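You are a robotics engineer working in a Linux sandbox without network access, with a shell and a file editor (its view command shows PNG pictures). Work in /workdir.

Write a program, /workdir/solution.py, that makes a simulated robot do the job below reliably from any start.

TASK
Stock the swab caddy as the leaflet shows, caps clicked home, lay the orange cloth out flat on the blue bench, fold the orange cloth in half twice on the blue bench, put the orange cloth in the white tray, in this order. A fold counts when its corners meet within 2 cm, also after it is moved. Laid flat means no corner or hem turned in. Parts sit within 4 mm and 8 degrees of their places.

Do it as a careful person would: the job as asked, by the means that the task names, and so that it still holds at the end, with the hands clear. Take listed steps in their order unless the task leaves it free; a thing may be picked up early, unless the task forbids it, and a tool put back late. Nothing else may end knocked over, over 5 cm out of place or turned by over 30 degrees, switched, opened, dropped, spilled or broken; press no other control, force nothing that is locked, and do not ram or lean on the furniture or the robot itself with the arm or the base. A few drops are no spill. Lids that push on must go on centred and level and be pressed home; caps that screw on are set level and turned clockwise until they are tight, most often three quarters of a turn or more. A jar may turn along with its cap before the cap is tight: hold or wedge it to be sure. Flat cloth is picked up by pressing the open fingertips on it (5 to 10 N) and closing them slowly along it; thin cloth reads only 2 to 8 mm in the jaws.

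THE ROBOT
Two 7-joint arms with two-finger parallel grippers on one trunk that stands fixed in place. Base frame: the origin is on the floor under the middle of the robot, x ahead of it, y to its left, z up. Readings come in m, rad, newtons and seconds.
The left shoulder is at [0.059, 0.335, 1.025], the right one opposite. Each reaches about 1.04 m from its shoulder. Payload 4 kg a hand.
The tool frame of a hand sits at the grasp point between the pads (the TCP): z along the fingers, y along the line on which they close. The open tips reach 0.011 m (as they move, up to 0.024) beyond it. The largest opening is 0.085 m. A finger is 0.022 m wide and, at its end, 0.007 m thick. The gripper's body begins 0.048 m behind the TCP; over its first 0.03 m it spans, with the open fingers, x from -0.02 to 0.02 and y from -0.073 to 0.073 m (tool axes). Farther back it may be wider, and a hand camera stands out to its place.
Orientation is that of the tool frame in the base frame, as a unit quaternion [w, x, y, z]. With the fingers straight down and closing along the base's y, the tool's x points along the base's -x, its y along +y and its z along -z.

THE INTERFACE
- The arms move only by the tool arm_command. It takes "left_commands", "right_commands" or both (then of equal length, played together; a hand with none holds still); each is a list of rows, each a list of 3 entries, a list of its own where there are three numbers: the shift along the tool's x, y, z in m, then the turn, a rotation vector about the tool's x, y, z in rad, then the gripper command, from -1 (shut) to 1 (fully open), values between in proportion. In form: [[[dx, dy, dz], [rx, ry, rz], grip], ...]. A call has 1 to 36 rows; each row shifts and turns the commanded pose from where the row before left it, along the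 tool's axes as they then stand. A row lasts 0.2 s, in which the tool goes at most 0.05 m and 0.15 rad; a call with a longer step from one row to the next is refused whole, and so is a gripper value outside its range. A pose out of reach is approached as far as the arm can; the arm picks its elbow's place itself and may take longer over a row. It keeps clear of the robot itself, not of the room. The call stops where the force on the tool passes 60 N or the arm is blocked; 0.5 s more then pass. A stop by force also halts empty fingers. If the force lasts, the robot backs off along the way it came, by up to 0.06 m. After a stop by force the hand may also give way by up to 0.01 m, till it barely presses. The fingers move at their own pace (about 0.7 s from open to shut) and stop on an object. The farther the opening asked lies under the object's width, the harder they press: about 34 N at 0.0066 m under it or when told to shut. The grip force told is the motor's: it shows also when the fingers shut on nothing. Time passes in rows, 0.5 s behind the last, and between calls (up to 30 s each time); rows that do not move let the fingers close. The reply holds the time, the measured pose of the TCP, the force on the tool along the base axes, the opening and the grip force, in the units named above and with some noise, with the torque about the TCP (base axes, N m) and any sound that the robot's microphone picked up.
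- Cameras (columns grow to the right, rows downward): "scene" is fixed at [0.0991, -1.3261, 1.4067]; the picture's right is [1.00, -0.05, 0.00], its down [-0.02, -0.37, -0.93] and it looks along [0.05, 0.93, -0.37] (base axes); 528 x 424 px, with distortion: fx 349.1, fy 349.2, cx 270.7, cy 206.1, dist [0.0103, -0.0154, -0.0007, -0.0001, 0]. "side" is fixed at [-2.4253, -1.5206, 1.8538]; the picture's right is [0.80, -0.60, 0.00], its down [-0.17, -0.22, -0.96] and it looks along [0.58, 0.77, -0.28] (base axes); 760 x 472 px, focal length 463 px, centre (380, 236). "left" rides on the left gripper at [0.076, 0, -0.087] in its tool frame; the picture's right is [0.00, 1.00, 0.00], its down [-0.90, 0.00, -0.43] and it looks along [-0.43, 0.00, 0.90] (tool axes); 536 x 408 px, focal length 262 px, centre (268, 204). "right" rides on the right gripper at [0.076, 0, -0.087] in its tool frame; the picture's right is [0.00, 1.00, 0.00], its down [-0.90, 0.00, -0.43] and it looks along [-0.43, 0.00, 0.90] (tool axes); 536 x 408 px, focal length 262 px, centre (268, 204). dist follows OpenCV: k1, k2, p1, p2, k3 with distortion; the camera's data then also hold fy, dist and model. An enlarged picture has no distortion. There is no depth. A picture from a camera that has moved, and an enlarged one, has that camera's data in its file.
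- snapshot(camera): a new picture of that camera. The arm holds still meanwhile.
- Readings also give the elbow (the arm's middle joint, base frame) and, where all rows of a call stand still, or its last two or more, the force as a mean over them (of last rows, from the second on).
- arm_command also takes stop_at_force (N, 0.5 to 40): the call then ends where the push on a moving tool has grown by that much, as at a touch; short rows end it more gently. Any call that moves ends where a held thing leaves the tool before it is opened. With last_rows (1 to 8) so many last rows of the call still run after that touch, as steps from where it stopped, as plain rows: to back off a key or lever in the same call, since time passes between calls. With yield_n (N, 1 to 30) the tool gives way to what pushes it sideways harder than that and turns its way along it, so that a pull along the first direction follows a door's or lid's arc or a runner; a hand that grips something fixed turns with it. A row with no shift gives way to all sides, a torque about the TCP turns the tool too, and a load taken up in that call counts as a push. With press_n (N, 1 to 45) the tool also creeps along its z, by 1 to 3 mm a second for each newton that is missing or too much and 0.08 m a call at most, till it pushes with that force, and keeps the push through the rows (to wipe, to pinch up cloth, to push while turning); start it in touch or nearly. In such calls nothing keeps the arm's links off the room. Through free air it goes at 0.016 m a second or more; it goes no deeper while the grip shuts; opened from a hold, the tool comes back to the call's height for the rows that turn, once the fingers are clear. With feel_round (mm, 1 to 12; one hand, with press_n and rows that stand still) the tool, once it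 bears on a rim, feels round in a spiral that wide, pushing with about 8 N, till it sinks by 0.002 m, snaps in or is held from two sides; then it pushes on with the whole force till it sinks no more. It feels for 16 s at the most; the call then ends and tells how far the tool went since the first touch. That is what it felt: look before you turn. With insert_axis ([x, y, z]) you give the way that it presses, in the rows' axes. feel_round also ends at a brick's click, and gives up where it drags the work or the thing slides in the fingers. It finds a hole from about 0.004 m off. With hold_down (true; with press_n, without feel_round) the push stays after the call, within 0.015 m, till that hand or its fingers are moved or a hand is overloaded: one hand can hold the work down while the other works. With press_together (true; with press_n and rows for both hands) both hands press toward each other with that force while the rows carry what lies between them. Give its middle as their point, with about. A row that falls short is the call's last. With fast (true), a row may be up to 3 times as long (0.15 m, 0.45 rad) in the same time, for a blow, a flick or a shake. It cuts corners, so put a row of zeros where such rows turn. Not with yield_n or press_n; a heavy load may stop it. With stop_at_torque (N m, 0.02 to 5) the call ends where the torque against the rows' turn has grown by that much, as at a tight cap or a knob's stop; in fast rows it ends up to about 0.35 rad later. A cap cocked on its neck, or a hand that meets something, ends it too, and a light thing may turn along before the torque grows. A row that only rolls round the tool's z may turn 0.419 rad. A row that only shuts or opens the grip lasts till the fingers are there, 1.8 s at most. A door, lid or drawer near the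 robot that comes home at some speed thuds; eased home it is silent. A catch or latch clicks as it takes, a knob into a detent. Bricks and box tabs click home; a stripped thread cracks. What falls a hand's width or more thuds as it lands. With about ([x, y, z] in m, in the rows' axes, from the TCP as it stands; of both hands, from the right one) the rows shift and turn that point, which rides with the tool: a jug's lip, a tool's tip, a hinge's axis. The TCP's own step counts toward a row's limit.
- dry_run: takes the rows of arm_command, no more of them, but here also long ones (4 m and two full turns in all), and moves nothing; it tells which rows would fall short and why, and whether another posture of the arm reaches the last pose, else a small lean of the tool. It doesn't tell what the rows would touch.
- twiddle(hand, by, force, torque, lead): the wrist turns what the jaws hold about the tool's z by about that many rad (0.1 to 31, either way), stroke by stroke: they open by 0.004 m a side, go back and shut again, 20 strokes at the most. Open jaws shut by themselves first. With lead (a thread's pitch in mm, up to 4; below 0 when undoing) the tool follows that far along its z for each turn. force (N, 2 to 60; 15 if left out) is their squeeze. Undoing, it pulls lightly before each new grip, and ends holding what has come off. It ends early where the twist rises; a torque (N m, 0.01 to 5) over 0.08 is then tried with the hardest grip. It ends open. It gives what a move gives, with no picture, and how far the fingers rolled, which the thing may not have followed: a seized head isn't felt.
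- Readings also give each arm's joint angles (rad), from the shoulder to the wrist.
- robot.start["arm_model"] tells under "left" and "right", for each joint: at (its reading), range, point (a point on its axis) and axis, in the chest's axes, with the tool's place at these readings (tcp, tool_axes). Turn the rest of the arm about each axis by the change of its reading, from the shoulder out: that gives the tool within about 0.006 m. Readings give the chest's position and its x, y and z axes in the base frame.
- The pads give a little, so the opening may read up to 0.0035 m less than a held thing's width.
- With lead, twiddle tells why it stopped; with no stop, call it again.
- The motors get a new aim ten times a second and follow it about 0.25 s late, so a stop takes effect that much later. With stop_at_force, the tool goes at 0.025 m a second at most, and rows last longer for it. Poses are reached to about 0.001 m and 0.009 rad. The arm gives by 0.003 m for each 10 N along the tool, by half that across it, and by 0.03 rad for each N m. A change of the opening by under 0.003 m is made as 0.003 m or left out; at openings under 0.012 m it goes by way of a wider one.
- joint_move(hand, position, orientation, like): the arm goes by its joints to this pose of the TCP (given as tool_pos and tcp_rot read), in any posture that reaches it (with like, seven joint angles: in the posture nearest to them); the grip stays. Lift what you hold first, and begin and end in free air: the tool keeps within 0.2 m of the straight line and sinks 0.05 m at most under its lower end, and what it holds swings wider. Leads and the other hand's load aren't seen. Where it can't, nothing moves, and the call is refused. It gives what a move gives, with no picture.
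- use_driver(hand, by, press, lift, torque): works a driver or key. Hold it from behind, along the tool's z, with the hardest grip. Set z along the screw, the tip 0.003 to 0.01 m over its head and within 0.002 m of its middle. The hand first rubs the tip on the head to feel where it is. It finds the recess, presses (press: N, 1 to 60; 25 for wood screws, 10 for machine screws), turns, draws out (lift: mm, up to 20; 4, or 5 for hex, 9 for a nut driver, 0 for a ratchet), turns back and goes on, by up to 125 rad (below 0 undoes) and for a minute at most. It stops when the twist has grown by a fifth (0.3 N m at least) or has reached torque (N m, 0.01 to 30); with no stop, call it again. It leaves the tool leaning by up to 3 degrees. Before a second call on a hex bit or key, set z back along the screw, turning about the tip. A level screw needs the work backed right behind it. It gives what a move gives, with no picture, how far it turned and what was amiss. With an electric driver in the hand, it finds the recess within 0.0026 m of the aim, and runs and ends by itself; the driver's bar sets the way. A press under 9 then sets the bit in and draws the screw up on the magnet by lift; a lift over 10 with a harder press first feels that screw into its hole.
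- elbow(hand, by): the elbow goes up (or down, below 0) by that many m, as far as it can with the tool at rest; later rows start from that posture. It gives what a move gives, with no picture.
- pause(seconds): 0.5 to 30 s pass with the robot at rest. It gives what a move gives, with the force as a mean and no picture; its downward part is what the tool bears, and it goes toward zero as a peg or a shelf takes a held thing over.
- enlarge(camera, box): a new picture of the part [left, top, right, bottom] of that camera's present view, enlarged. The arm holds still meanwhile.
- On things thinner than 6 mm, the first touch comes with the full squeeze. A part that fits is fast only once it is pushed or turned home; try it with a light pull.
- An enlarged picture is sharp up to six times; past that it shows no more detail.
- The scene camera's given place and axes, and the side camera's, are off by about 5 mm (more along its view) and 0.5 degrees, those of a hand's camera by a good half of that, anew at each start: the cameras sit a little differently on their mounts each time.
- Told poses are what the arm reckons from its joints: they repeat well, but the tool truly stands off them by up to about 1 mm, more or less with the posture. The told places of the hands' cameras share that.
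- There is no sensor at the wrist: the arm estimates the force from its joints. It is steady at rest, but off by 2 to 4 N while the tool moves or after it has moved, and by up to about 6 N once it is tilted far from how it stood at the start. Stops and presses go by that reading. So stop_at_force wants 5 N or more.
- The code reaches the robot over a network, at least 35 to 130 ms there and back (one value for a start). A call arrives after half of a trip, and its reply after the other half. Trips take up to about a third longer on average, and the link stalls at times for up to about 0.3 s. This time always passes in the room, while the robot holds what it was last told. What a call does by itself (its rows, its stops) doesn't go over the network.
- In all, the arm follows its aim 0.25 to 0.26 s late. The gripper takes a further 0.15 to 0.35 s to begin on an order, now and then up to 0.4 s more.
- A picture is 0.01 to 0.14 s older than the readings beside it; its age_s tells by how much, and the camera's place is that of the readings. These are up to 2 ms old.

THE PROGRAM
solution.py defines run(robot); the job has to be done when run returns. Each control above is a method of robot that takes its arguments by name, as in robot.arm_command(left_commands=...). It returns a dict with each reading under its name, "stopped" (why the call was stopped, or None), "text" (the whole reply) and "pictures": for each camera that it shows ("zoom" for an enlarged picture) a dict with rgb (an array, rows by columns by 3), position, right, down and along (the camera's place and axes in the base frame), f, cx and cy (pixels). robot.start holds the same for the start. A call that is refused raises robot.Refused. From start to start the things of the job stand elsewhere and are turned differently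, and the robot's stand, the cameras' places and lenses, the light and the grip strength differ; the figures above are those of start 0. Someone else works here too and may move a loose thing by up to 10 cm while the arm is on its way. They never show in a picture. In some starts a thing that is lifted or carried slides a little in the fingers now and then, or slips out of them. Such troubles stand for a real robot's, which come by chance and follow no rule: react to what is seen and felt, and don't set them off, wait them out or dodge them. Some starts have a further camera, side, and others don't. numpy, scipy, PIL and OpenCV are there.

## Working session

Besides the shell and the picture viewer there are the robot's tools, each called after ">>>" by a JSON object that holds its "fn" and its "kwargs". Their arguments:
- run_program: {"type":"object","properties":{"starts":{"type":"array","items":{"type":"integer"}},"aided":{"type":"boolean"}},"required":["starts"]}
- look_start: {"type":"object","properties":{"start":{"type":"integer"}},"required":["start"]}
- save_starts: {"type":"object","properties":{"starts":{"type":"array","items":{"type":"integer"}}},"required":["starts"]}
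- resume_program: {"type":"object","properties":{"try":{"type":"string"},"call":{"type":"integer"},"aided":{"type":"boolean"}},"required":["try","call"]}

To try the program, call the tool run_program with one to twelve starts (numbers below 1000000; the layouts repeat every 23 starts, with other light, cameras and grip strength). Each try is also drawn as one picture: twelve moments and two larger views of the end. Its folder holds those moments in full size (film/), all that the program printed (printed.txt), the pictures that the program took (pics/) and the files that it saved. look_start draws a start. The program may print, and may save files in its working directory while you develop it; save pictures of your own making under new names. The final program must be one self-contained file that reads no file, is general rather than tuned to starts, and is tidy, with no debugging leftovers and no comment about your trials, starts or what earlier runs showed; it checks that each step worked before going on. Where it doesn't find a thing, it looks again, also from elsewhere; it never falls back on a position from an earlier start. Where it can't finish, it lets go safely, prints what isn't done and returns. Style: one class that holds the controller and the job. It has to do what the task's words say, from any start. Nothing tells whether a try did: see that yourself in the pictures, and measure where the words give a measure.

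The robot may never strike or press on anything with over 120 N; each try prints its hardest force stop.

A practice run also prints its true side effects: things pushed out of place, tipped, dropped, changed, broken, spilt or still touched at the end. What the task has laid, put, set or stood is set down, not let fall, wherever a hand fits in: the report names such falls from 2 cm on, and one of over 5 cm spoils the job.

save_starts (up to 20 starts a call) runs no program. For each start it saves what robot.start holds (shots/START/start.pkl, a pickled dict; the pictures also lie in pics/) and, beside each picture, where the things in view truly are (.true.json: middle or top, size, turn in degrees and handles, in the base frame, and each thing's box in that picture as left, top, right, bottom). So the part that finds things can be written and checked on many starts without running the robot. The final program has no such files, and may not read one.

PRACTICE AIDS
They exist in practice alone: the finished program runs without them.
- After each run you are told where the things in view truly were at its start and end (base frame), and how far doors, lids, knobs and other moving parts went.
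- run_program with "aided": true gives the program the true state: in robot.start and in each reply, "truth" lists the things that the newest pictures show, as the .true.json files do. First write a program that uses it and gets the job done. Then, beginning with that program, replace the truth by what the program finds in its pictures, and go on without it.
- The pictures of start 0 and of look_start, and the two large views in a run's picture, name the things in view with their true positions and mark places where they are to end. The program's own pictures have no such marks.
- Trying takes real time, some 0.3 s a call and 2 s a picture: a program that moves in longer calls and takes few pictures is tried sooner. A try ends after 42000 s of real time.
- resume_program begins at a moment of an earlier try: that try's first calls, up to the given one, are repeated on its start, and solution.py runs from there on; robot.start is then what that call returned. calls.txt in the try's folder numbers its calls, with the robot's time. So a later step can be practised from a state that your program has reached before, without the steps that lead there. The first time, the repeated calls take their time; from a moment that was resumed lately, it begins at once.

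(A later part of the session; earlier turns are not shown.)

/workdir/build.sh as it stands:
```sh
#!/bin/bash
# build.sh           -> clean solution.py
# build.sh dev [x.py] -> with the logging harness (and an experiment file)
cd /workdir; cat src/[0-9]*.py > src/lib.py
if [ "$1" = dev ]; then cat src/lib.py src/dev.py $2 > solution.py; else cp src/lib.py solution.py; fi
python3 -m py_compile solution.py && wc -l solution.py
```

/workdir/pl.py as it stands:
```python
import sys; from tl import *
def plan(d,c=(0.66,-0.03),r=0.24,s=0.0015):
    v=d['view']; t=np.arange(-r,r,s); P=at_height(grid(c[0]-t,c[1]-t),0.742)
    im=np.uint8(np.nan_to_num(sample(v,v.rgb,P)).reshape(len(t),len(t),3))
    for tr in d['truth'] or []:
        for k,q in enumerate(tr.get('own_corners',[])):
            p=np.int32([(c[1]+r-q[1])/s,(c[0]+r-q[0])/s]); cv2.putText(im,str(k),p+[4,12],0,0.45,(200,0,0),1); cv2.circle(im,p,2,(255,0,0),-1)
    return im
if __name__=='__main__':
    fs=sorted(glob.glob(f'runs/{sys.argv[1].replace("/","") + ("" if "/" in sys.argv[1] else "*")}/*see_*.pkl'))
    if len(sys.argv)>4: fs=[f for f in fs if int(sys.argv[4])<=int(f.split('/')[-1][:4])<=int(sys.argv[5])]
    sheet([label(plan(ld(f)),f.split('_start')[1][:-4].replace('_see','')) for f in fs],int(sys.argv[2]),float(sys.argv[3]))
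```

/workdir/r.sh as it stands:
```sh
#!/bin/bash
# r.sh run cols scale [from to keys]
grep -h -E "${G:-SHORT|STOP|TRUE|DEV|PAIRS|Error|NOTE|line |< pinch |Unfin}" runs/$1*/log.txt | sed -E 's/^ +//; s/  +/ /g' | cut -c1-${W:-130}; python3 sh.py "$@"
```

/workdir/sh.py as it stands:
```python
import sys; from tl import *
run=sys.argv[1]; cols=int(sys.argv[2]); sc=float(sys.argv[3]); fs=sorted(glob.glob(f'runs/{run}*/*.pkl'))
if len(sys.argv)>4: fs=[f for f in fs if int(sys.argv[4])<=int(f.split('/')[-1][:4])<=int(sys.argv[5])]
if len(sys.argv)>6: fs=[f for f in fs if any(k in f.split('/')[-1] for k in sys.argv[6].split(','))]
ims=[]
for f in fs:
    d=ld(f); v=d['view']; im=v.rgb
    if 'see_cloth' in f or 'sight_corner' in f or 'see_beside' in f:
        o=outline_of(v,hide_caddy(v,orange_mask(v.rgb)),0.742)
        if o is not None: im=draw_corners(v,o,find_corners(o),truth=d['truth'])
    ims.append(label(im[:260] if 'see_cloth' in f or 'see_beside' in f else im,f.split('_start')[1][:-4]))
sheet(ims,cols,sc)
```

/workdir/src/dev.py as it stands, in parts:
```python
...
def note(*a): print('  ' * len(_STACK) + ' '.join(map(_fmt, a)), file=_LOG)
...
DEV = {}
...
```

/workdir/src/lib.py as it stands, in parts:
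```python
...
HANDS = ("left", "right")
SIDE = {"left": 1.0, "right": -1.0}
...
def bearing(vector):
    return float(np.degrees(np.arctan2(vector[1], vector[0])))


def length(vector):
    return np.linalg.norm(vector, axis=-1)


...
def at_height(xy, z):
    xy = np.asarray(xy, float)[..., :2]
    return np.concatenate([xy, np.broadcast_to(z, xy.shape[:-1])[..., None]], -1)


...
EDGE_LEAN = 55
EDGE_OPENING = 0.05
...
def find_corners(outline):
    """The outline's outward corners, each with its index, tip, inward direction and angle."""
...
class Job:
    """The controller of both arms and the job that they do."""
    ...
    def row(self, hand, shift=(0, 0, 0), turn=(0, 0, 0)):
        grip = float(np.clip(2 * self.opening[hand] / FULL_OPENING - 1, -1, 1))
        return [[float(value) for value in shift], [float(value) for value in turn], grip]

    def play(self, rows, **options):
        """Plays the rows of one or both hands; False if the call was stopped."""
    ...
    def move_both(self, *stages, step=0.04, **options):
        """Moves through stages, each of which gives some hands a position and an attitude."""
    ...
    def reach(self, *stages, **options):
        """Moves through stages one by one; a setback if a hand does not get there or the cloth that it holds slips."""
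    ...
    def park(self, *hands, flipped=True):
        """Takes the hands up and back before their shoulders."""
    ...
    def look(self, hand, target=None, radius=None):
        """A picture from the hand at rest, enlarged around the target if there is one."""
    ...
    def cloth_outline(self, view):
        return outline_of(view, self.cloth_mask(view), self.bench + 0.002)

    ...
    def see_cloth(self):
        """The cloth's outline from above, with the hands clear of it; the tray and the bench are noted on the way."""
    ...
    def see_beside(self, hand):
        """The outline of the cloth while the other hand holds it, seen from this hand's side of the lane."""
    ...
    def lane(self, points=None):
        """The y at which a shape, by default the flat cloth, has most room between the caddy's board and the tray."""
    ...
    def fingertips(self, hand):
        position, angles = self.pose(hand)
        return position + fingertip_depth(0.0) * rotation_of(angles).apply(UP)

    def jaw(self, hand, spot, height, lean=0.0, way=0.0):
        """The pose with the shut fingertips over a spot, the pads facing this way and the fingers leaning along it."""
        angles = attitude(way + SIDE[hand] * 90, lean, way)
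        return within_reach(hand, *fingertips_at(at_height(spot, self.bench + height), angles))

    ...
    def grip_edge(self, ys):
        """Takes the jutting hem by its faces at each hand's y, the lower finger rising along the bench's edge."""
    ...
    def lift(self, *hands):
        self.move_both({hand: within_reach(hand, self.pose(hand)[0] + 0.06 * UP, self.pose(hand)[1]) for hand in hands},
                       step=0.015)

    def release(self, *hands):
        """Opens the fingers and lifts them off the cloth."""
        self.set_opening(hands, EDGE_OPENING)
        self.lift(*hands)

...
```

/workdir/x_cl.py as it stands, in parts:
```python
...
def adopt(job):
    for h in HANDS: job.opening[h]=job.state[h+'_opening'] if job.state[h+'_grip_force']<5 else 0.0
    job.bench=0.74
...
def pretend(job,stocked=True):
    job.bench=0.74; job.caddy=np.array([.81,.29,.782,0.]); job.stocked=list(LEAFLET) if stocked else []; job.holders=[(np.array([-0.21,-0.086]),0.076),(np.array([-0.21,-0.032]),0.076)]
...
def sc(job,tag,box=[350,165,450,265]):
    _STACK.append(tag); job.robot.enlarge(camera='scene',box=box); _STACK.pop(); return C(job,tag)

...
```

View /workdir/v/m.png

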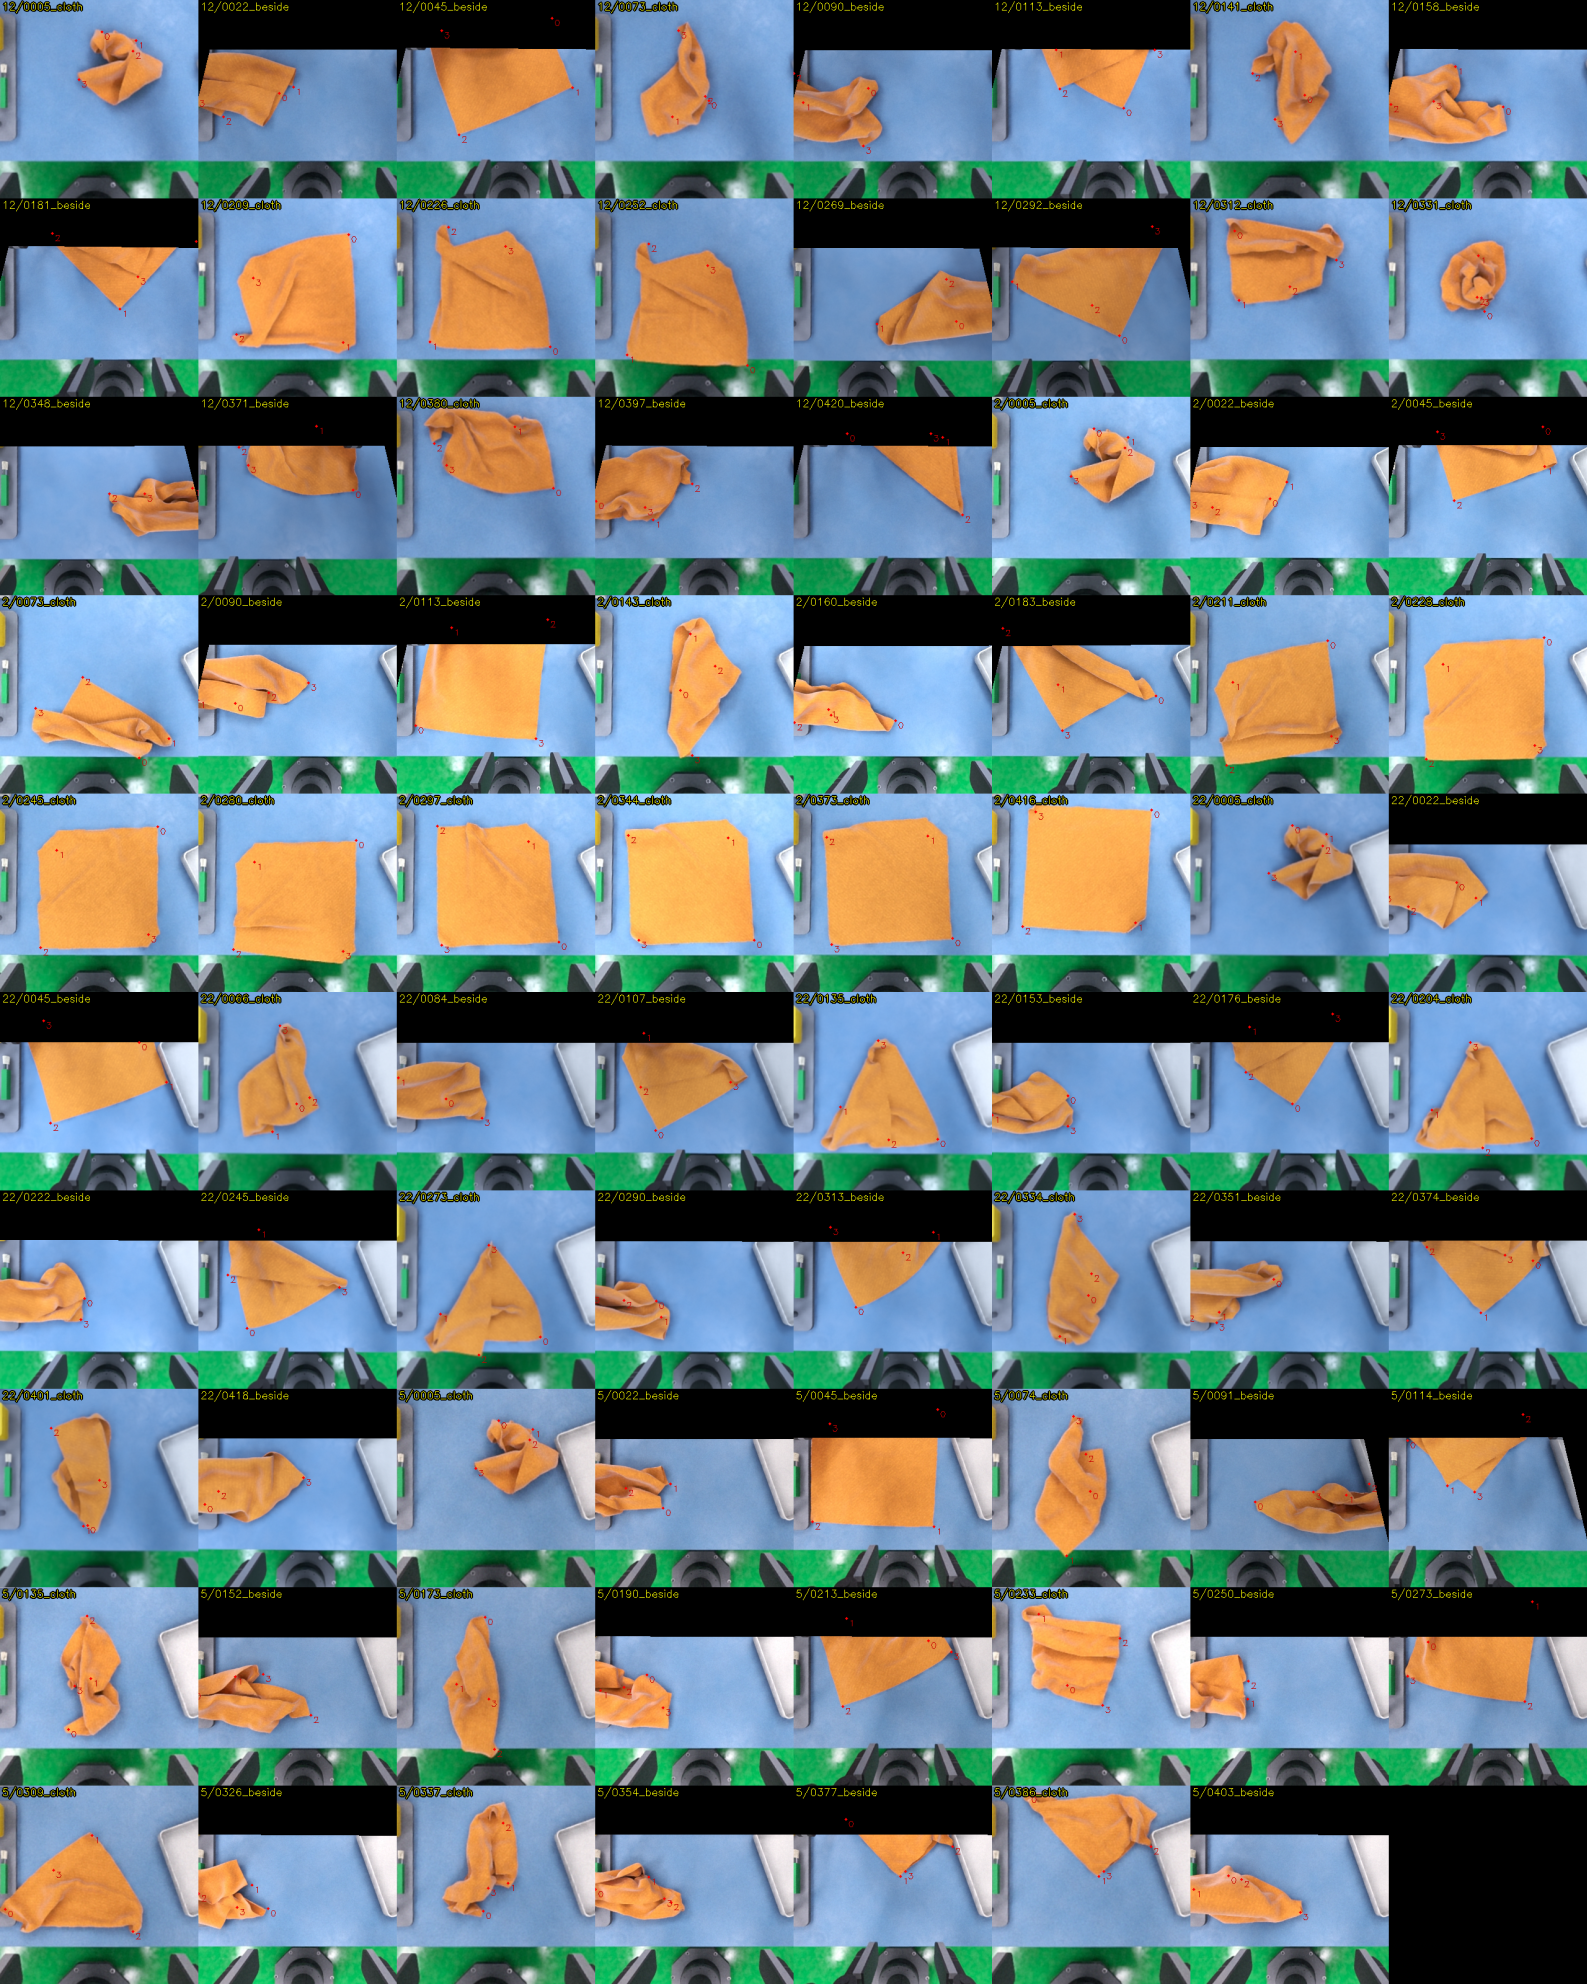

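View /workdir/start0/pics/000_scene.png

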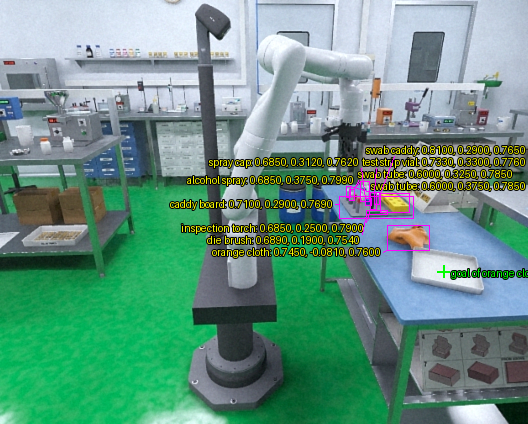

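```bash
cd /workdir && cp -r src old/src_062 && cat ed.py && cat > x1.py <<'EOF'
CORNER_JUT=0.028
def drag_corner(self, hand, corner, curved):
    def over(point, height, way):
        return {hand: self.jaw(hand, point, height, 0, way)}
    turn = -bearing(corner.inward)
    self.opening[hand] = 0.0
    spot = corner.tip + 0.04 * corner.inward
    self.reach(*[over(spot, h, -turn / 2) for h in (0.14, 0.07)])
    self.move_both(over(spot, 0.006, -turn / 2), step=0.012)
    self.play({hand: [self.row(hand)] * 5}, press_n=6)
    height = self.fingertips(hand)[2] - self.bench
    goal = np.array([self.front + 0.04 - CORNER_JUT, self.lane() + (0.05 if curved else 0)])
    mid = spot - 0.07 * corner.inward if curved else (spot + goal) / 2
    path = [over((1 - t) ** 2 * spot + 2 * t * (1 - t) * mid + t * t * goal, height, turn * (min(1.3 * t, 1) - 0.5)) for t in np.linspace(0, 1, 11)[1:]]
    self.move_both(*path, step=0.015, press_n=6)
    self.lift(hand)
def take_corner(self, hand, tip):
    self.opening.update(left=EDGE_OPENING, right=EDGE_OPENING)
    self.park(*HANDS)
    self.reach(*[{hand: self.jaw(hand, [self.front - 0.03, tip[1]], height, lean)} for height, lean in ((0.16, 10), (0.06, EDGE_LEAN - 10))])
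    o = self.cloth_outline(self.look(hand, at_height(tip, self.bench), 0.08))
    note('NOTE tip', tip, o[o[:, 0].argmin()])
    return self.grip_edge({hand: tip[1]})
Job.drag_corner=drag_corner; Job.take_corner=take_corner
def main(job):
    pretend(job,False); adopt(job)
    o=job.see_cloth(); k=int(abs(job.tray[1])*1e4)%4 if 0 else None
    ty=[t for t in job.robot.truth if 'tray' in t['name']]; 
    v=VAR(job); hand=HANDS[v%2]; other=HANDS[hand=='left']; side=SIDE[hand]; note('NOTE variant',v,hand)
    c=min(find_corners(o),key=lambda c:c.angle); note('NOTE corner',c)
    job.park(*HANDS); job.drag_corner(hand,c,v//2)
    o=job.see_cloth(); tip=o[o[:,0].argmin()]
    if not job.take_corner(hand,tip): note('NOTE not gripped'); return
    J=lambda x,y,h,lean=0,way=0: {hand:job.jaw(hand,[job.front+x,job.lane()+side*y],h,lean,way)}
    job.reach({hand:job.jaw(hand,[job.front+0.03,tip[1]],0.1,40)},J(0.138,-0.08,0.44),step=0.02); sc(job,'hang',[330,110,490,250])
    job.reach(J(0.138,-0.04,0.37),J(0.138,0.22,0.15),step=0.02); job.see_beside(other); job.park(other)
    w=side*90
    job.reach(J(0.138,0.1,0.3),J(0.138,-0.1,0.44),J(0.138,-0.1,0.44,0,w),J(0.138,-0.06,0.37,0,w),J(0.138,0.24,0.1,0,w),step=0.02); job.see_beside(other); job.park(other)
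    job.reach(J(0.138,0.1,0.3,0,w),J(0.1,0,0.44,0,0),J(-0.11,0,0.44,5),J(-0.11,0,0.1,5),J(0,0,0.06,5),J(0.12,0,0.06,8),J(0.38,0.05,0.04,20),step=0.02)
    job.release(hand); job.see_cloth()
def VAR(job):
    return VARS.get(round(job.robot.start['left_tool_pos'][0],3),0)
DEV.update(main=main)
EOF
python3 - <<'EOF'
import pickle,glob
d={}
for f in sorted(glob.glob('shots/*/start.pkl'),key=lambda f:int(f.split('/')[1])):
    s=pickle.load(open(f,'rb')); d[round(s['left_tool_pos'][0],3),round(s['left_tool_pos'][1],3)]=int(f.split('/')[1])
print(d)
EOF
```

```text
def sub(f,a,b):
    s=open('src/'+f).read(); assert s.count(a)==1,(f,s.count(a),a); open('src/'+f,'w').write(s.replace(a,b))
def between(f,a,b,new):
    s=open('src/'+f).read(); i=s.index(a); j=s.index(b,i+1) if b else len(s); open('src/'+f,'w').write(s[:i]+new+s[j:])
{(0.51, 0.186): 0, (0.508, 0.192): 1, (0.488, 0.238): 2, (0.306, 0.574): 3, (0.526, 0.281): 4, (0.482, 0.251): 5, (0.486, 0.243): 6, (0.394, 0.664): 7, (0.397, 0.662): 19, (0.495, 0.225): 9, (0.502, 0.208): 10, (0.398, 0.661): 18, (0.514, 0.176): 12, (0.509, 0.191): 13, (0.307, 0.576): 14, (0.309, 0.574): 15, (0.426, 0.171): 16, (0.484, 0.246): 17, (0.31, 0.573): 20, (0.495, 0.223): 21, (0.306, 0.576): 22}
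```

```bash
cd /workdir && cat >> x_cl.py <<'EOF'
IDS={(0.51, 0.186): 0, (0.508, 0.192): 1, (0.488, 0.238): 2, (0.306, 0.574): 3, (0.526, 0.281): 4, (0.482, 0.251): 5, (0.486, 0.243): 6, (0.394, 0.664): 7, (0.495, 0.225): 9, (0.502, 0.208): 10, (0.398, 0.661): 18, (0.514, 0.176): 12, (0.426, 0.171): 16, (0.484, 0.246): 17, (0.306, 0.576): 22}
def ID(job): return IDS[min(IDS,key=lambda k:length(np.subtract(k,job.robot.start['left_tool_pos'][:2])))]
EOF
python3 - <<'EOF'
s=open('x1.py').read()
s=s.replace("return VARS.get(round(job.robot.start['left_tool_pos'][0],3),0)","return {1:0,2:1,4:2,5:3}[ID(job)]").replace("; k=int(abs(job.tray[1])*1e4)%4 if 0 else None","").replace("    ty=[t for t in job.robot.truth if 'tray' in t['name']]; \n","")
open('x1.py','w').write(s)
EOF
./build.sh dev "x_cl.py x1.py"
```

```text
1741 solution.py
```

>>> {"fn": "run_program", "kwargs": {"starts": [1,2,4,5], "aided": true}}

```text
start 1: the program ran to its end; ended at 152 s after 62 calls; force stops 0; side effects: none; picture: runs/063_start1/film.png
truly, at the start (base frame, m): alcohol spray middle [0.685, 0.375, 0.799], turned -90.0 degrees; swab tube middle [0.6, 0.375, 0.785], turned -90.0 degrees; swab tube middle [0.6, 0.325, 0.785], turned -90.0 degrees; inspection torch middle [0.685, 0.25, 0.79], turned -90.0 degrees; die brush middle [0.689, 0.19, 0.754], turned -90.0 degrees; test strip vial middle [0.733, 0.33, 0.776], turned -90.0 degrees; spray cap middle [0.685, 0.312, 0.762], turned -90.0 degrees; test swab middle [0.6, 0.257, 0.786], turned -90.0 degrees; test swab middle [0.603, 0.204, 0.786], turned -90.0 degrees; orange cloth middle [0.745, -0.082, 0.76], its own corners [[0.823, -0.037, 0.741], [0.801, -0.12, 0.741], [0.777, -0.111, 0.785],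 [0.708, 0.019, 0.741]], 24% lying open; blue bench top [0.81, 0.05, 0.74], turned -90.0 degrees; white tray top [0.743, -0.4, 0.744], turned -65.0 degrees; caddy board middle [0.71, 0.29, 0.769], turned -90.0 degrees; swab caddy middle [0.81, 0.29, 0.765], turned -90.0 degrees; cloth tray middle [0.743, -0.4, 0.752], turned -65.0 degrees
truly, at the end (base frame, m): alcohol spray middle [0.685, 0.375, 0.799], turned -90.0 degrees; swab tube middle [0.6, 0.375, 0.785], turned -90.0 degrees; swab tube middle [0.6, 0.325, 0.785], turned -90.0 degrees; inspection torch middle [0.685, 0.25, 0.79], turned -90.0 degrees; die brush middle [0.689, 0.19, 0.754], turned -90.0 degrees; test strip vial middle [0.733, 0.33, 0.776], turned -90.0 degrees; spray cap middle [0.685, 0.312, 0.762], turned -90.0 degrees; test swab middle [0.6, 0.257, 0.786], turned -90.0 degrees; test swab middle [0.603, 0.204, 0.786], turned -90.0 degrees; orange cloth middle [0.746, 0.003, 0.744], its own corners [[0.66, 0.097, 0.747], [0.556, -0.061, 0.741], [0.698, -0.003, 0.741], [0.927, -0.008, 0.757]], 64% lying open; blue bench top [0.81, 0.05, 0.74], turned -90.0 degrees; white tray top [0.743, -0.4, 0.744], turned -65.0 degrees; caddy board middle [0.71, 0.29, 0.769], turned -90.0 degrees; swab caddy middle [0.81, 0.29, 0.765], turned -90.0 degrees
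truly, parts that move: pink mailer front wall turns from 90 (shut) to 0 (open) degrees: 0 at the start, 0 to 0 on the way, 0 at the end; pink mailer left front ear turns from 90 (shut) to 0 (open) degrees: -0 at the start, -0 to -0 on the way, -0 at the end; pink mailer right front ear turns from 90 (shut) to 0 (open) degrees: -0 at the start, -0 to -0 on the way, -0 at the end

start 2: the program ran to its end; ended at 148 s after 62 calls; force stops 0; side effects: none; picture: runs/063_start2/film.png
truly, at the start (base frame, m): alcohol spray middle [0.685, 0.375, 0.799], turned -90.0 degrees; swab tube middle [0.6, 0.375, 0.785], turned -90.0 degrees; swab tube middle [0.6, 0.325, 0.785], turned -90.0 degrees; inspection torch middle [0.685, 0.25, 0.79], turned -90.0 degrees; die brush middle [0.689, 0.19, 0.754], turned -90.0 degrees; test strip vial middle [0.733, 0.33, 0.776], turned -90.0 degrees; spray cap middle [0.685, 0.312, 0.762], turned -90.0 degrees; test swab middle [0.6, 0.257, 0.786], turned -90.0 degrees; test swab middle [0.603, 0.204, 0.786], turned -90.0 degrees; orange cloth middle [0.745, -0.082, 0.76], its own corners [[0.823, -0.037, 0.741], [0.801, -0.12, 0.741], [0.777, -0.111, 0.785], [0.708, 0.019, 0.741]], 24% lying open; blue bench top [0.81, 0.05, 0.74], turned -90.0 degrees; white tray top [0.707, -0.367, 0.744], turned -63.0 degrees; caddy board middle [0.71, 0.29, 0.769], turned -90.0 degrees; cloth tray middle [0.707, -0.367, 0.752], turned -63.0 degrees; swab caddy middle [0.81, 0.29, 0.765], turned -90.0 degrees
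truly, at the end (base frame, m): alcohol spray middle [0.685, 0.375, 0.799], turned -90.0 degrees; swab tube middle [0.6, 0.375, 0.785], turned -90.0 degrees; swab tube middle [0.6, 0.325, 0.785], turned -90.0 degrees; inspection torch middle [0.685, 0.25, 0.79], turned -90.0 degrees; die brush middle [0.689, 0.19, 0.754], turned -90.0 degrees; test strip vial middle [0.733, 0.33, 0.776], turned -90.0 degrees; spray cap middle [0.685, 0.312, 0.762], turned -90.0 degrees; test swab middle [0.6, 0.257, 0.786], turned -90.0 degrees; test swab middle [0.603, 0.204, 0.786], turned -90.0 degrees; orange cloth middle [0.744, -0.064, 0.744], its own corners [[0.676, 0.049, 0.743], [0.561, -0.088, 0.751], [0.695, -0.072, 0.741], [0.922, -0.109, 0.752]], 65% lying open; blue bench top [0.81, 0.05, 0.74], turned -90.0 degrees; white tray top [0.707, -0.367, 0.744], turned -63.0 degrees; caddy board middle [0.71, 0.29, 0.769], turned -90.0 degrees; swab caddy middle [0.81, 0.29, 0.765], turned -90.0 degrees
truly, parts that move: pink mailer right outer wall turns from 90 (shut) to 0 (open) degrees: -0 at the start, -0 to -0 on the way, -0 at the end; pink mailer right front ear turns from 90 (shut) to 0 (open) degrees: -0 at the start, -0 to -0 on the way, -0 at the end; pink mailer front wall turns from 90 (shut) to 0 (open) degrees: 0 at the start, 0 to 0 on the way, 0 at the end

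start 4: the program ran to its end; ended at 147 s after 62 calls; force stops 0; side effects: none; picture: runs/063_start4/film.png
truly, at the start (base frame, m): alcohol spray middle [0.685, 0.375, 0.799], turned -90.0 degrees; swab tube middle [0.6, 0.375, 0.785], turned -90.0 degrees; swab tube middle [0.6, 0.325, 0.785], turned -90.0 degrees; inspection torch middle [0.685, 0.25, 0.79], turned -90.0 degrees; die brush middle [0.689, 0.19, 0.754], turned -90.0 degrees; test strip vial middle [0.733, 0.33, 0.776], turned -90.0 degrees; spray cap middle [0.685, 0.312, 0.762], turned -90.0 degrees; test swab middle [0.6, 0.257, 0.786], turned -90.0 degrees; test swab middle [0.603, 0.204, 0.786], turned -90.0 degrees; orange cloth middle [0.745, -0.082, 0.76], its own corners [[0.823, -0.037, 0.741], [0.801, -0.12, 0.741], [0.777, -0.111, 0.785], [0.708, 0.019, 0.741]], 24% lying open; blue bench top [0.81, 0.05, 0.74], turned -90.0 degrees; white tray top [0.777, -0.335, 0.744], turned -87.0 degrees; caddy board middle [0.71, 0.29, 0.769], turned -90.0 degrees; swab caddy middle [0.81, 0.29, 0.765], turned -90.0 degrees; cloth tray middle [0.777, -0.335, 0.752], turned -87.0 degrees
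truly, at the end (base frame, m): alcohol spray middle [0.685, 0.375, 0.799], turned -90.0 degrees; swab tube middle [0.6, 0.375, 0.785], turned -90.0 degrees; swab tube middle [0.6, 0.325, 0.785], turned -90.0 degrees; inspection torch middle [0.685, 0.25, 0.79], turned -90.0 degrees; die brush middle [0.689, 0.19, 0.754], turned -90.0 degrees; test strip vial middle [0.733, 0.33, 0.776], turned -90.0 degrees; spray cap middle [0.685, 0.312, 0.762], turned -90.0 degrees; test swab middle [0.6, 0.257, 0.786], turned -90.0 degrees; test swab middle [0.603, 0.204, 0.786], turned -90.0 degrees; orange cloth middle [0.749, -0.001, 0.744], its own corners [[0.66, 0.097, 0.75], [0.562, -0.074, 0.741], [0.702, -0.008, 0.741], [0.933, -0.005, 0.753]], 64% lying open; blue bench top [0.81, 0.05, 0.74], turned -90.0 degrees; white tray top [0.777, -0.335, 0.744], turned -87.0 degrees; caddy board middle [0.71, 0.29, 0.769], turned -90.0 degrees; swab caddy middle [0.81, 0.29, 0.765], turned -90.0 degrees
truly, parts that move: pink mailer right outer wall turns from 90 (shut) to 0 (open) degrees: -0 at the start, -0 to -0 on the way, -0 at the end; pink mailer left outer wall turns from 90 (shut) to 0 (open) degrees: -0 at the start, -0 to -0 on the way, -0 at the end

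start 5: the program ran to its end; ended at 153 s after 63 calls; force stops 0; side effects: none; picture: runs/063_start5/film.png
truly, at the start (base frame, m): alcohol spray middle [0.685, 0.375, 0.799], turned -90.0 degrees; swab tube middle [0.6, 0.375, 0.785], turned -90.0 degrees; swab tube middle [0.6, 0.325, 0.785], turned -90.0 degrees; inspection torch middle [0.685, 0.25, 0.79], turned -90.0 degrees; die brush middle [0.689, 0.19, 0.754], turned -90.0 degrees; test strip vial middle [0.733, 0.33, 0.776], turned -90.0 degrees; spray cap middle [0.685, 0.312, 0.762], turned -90.0 degrees; test swab middle [0.6, 0.257, 0.786], turned -90.0 degrees; test swab middle [0.603, 0.204, 0.786], turned -90.0 degrees; orange cloth middle [0.745, -0.082, 0.76], its own corners [[0.823, -0.037, 0.741], [0.801, -0.12, 0.741], [0.777, -0.111, 0.785], [0.708, 0.019, 0.741]], 24% lying open; blue bench top [0.81, 0.05, 0.74], turned -90.0 degrees; white tray top [0.718, -0.308, 0.744], turned -70.0 degrees; caddy board middle [0.71, 0.29, 0.769], turned -90.0 degrees; cloth tray middle [0.718, -0.308, 0.752], turned -70.0 degrees; swab caddy middle [0.81, 0.29, 0.765], turned -90.0 degrees
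truly, at the end (base frame, m): alcohol spray middle [0.685, 0.375, 0.799], turned -90.0 degrees; swab tube middle [0.6, 0.375, 0.785], turned -90.0 degrees; swab tube middle [0.6, 0.325, 0.785], turned -90.0 degrees; inspection torch middle [0.685, 0.25, 0.79], turned -90.0 degrees; die brush middle [0.689, 0.19, 0.754], turned -90.0 degrees; test strip vial middle [0.733, 0.33, 0.776], turned -90.0 degrees; spray cap middle [0.685, 0.312, 0.762], turned -90.0 degrees; test swab middle [0.6, 0.257, 0.786], turned -90.0 degrees; test swab middle [0.603, 0.204, 0.786], turned -90.0 degrees; orange cloth middle [0.745, -0.044, 0.744], its own corners [[0.68, 0.073, 0.746], [0.548, -0.072, 0.746], [0.699, -0.04, 0.741], [0.924, -0.089, 0.75]], 64% lying open; blue bench top [0.81, 0.05, 0.74], turned -90.0 degrees; white tray top [0.718, -0.308, 0.744], turned -70.0 degrees; caddy board middle [0.71, 0.29, 0.769], turned -90.0 degrees; swab caddy middle [0.81, 0.29, 0.765], turned -90.0 degrees
truly, parts that move: pink mailer right front ear turns from 90 (shut) to 0 (open) degrees: -0 at the start, -0 to -0 on the way, -0 at the end; pink mailer front wall turns from 90 (shut) to 0 (open) degrees: 0 at the start, 0 to 0 on the way, 0 at the end
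```

```bash
cd /workdir && G="SHORT|STOP|Error|NOTE (tip|var|not|Set)" ./r.sh 063 8 0.6 0 100 hang,top,take_corner; cp v/m.png v/a.png; python3 pl.py 063 5 0.9
```

```text
NOTE variant 0 left
NOTE tip [ 0.48 -0.0159] [ 0.4777 -0.007 ]
NOTE variant 1 right
NOTE tip [ 0.481 -0.0169] [ 0.4809 -0.0251]
NOTE variant 2 left
NOTE tip [0.4947 0.0267] [0.4904 0.023 ]
NOTE variant 3 right
NOTE tip [0.4887 0.0612] [0.4882 0.0452]
```

View /workdir/v/m.png

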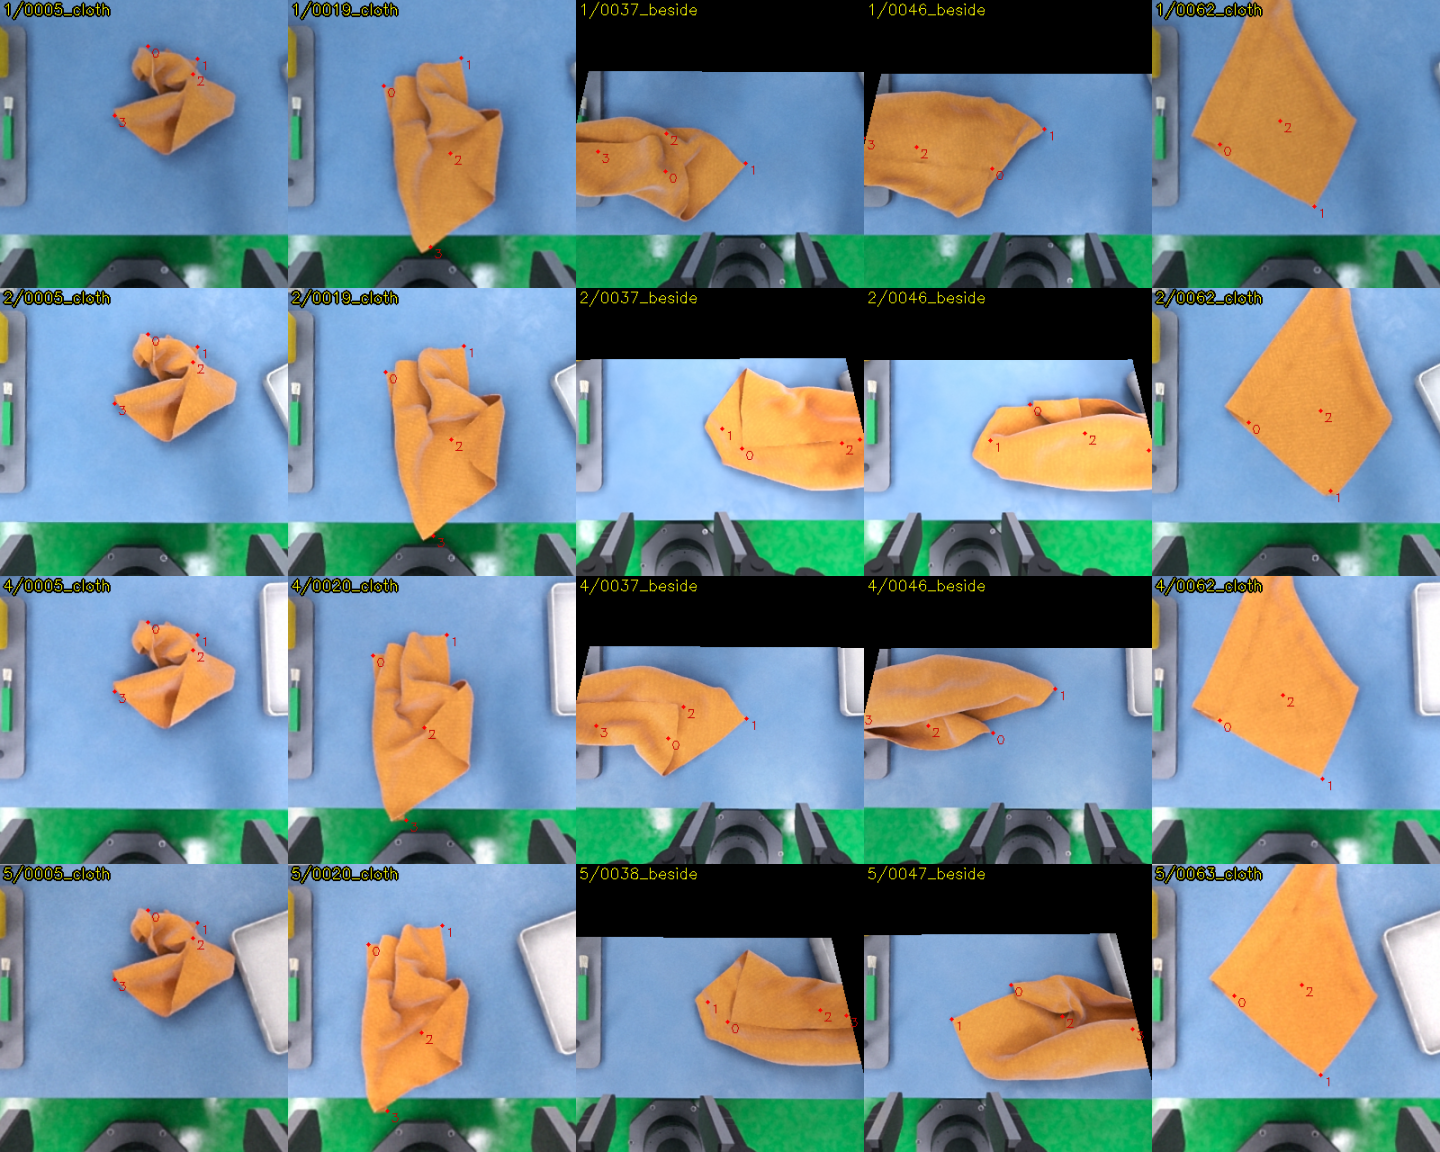

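View /workdir/v/a.png

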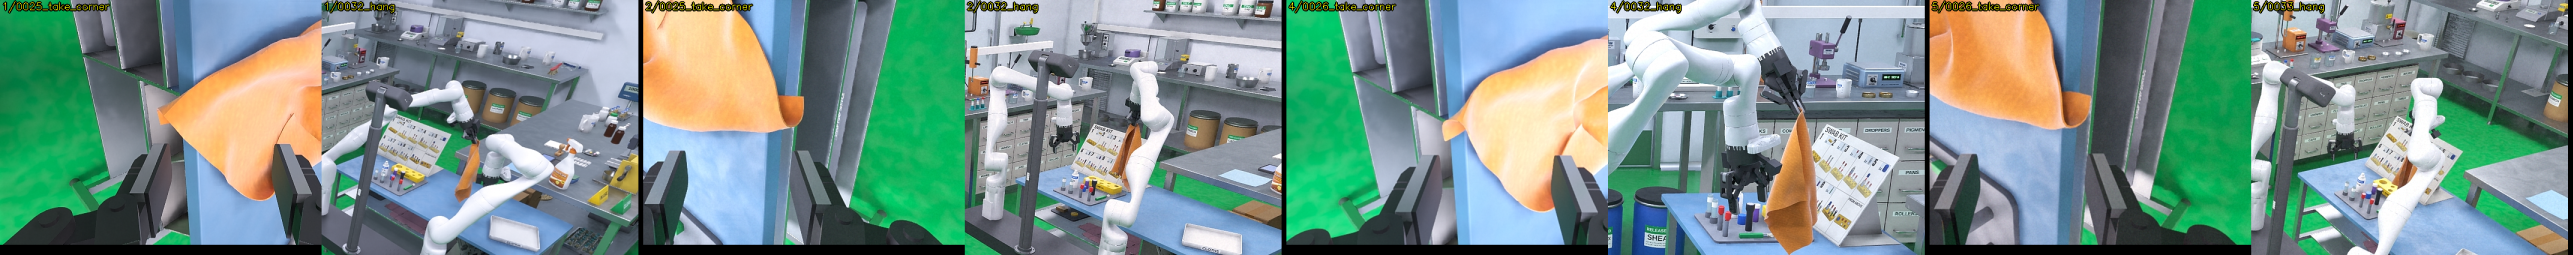

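```bash
cd /workdir && grep -h "TRUE seen" runs/063*/log.txt | cut -c1-120; python3 sh.py 063 4 0.7 0 100 take_corner; grep -A28 "> drag_corner" runs/063_start2/log.txt | cut -c1-140 | grep "#"
```

```text
TRUE seen [[823,-37,1],[801,-120,1],[777,-111,45],[708,19,1]] open 0.24 top 58 
TRUE seen [[757,50,1],[803,-79,1],[645,-61,5],[489,-28,-15]] open 0.48 top 43 
TRUE seen [[660,97,7],[556,-61,1],[698,-3,1],[927,-8,17]] open 0.64 top 23 
TRUE seen [[823,-37,1],[801,-120,1],[777,-111,45],[708,19,1]] open 0.24 top 58 
TRUE seen [[760,47,1],[803,-83,1],[648,-62,5],[487,-32,-7]] open 0.48 top 43 
TRUE seen [[676,49,3],[561,-88,11],[695,-72,1],[922,-109,12]] open 0.65 top 22 
TRUE seen [[823,-37,1],[801,-120,1],[777,-111,45],[708,19,1]] open 0.24 top 58 
TRUE seen [[768,68,1],[802,-54,1],[647,-18,15],[493,13,1]] open 0.45 top 43 
TRUE seen [[660,97,10],[562,-74,1],[702,-8,1],[933,-5,13]] open 0.64 top 24 
TRUE seen [[823,-37,1],[801,-120,1],[777,-111,45],[708,19,1]] open 0.24 top 58 
TRUE seen [[766,76,2],[797,-47,1],[619,-13,5],[489,44,0]] open 0.46 top 43 
TRUE seen [[680,73,6],[548,-72,6],[699,-40,1],[924,-89,10]] open 0.64 top 23 
  #8 t30.5 r [0.7071, -0.0217, 0.9031] F[1.3, -1.0, 1.3] op 0.0000  
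  #9 t31.4 r [0.7079, -0.0201, 0.8347] F[0.3, 0.0, 0.8] op 0.0000  
  #10 t33.2 r [0.7075, -0.0215, 0.7696] F[0.8, -0.4, -0.1] op 0.0000  
  #11 t34.7 r [0.7093, -0.0214, 0.7658] F[1.6, -1.0, 6.1] op 0.0000 press_n=6  
  #12 t42.3 r [0.5231, -0.0256, 0.766] F[1.4, -0.9, 5.4] op 0.0000 press_n=6  
  #13 t43.9 r [0.5209, -0.0265, 0.8223] F[0.5, -1.6, -1.0] op 0.0000  
  #14 t45.4 r [0.522, -0.0258, 0.9601] F[1.6, 0.1, -0.2] op 0.0851  
    #15 t46.1 l [0.4801, 0.2999, 1.02] F[-1.8, -0.7, -1.1] op 0.0851  
    #16 t49.2 r [0.4798, -0.3001, 1.0201] F[1.1, -0.7, -0.6] op 0.0851  
  #17 t51.6 r [0.5905, -0.0304, 1.1089] F[0.9, -1.3, -1.1] op 0.0851  
  #19 pic 0019_see_cloth
    #20 t53.7 l [0.4801, 0.2999, 1.02] F[-1.3, -0.4, -0.8] op 0.0851  
    #21 t57.0 r [0.4798, -0.3, 1.0206] F[0.0, 0.0, -1.6] op 0.0851  
  #22 t59.9 r [0.4769, -0.0178, 0.924] F[0.6, -0.7, -1.5] op 0.0503  
```

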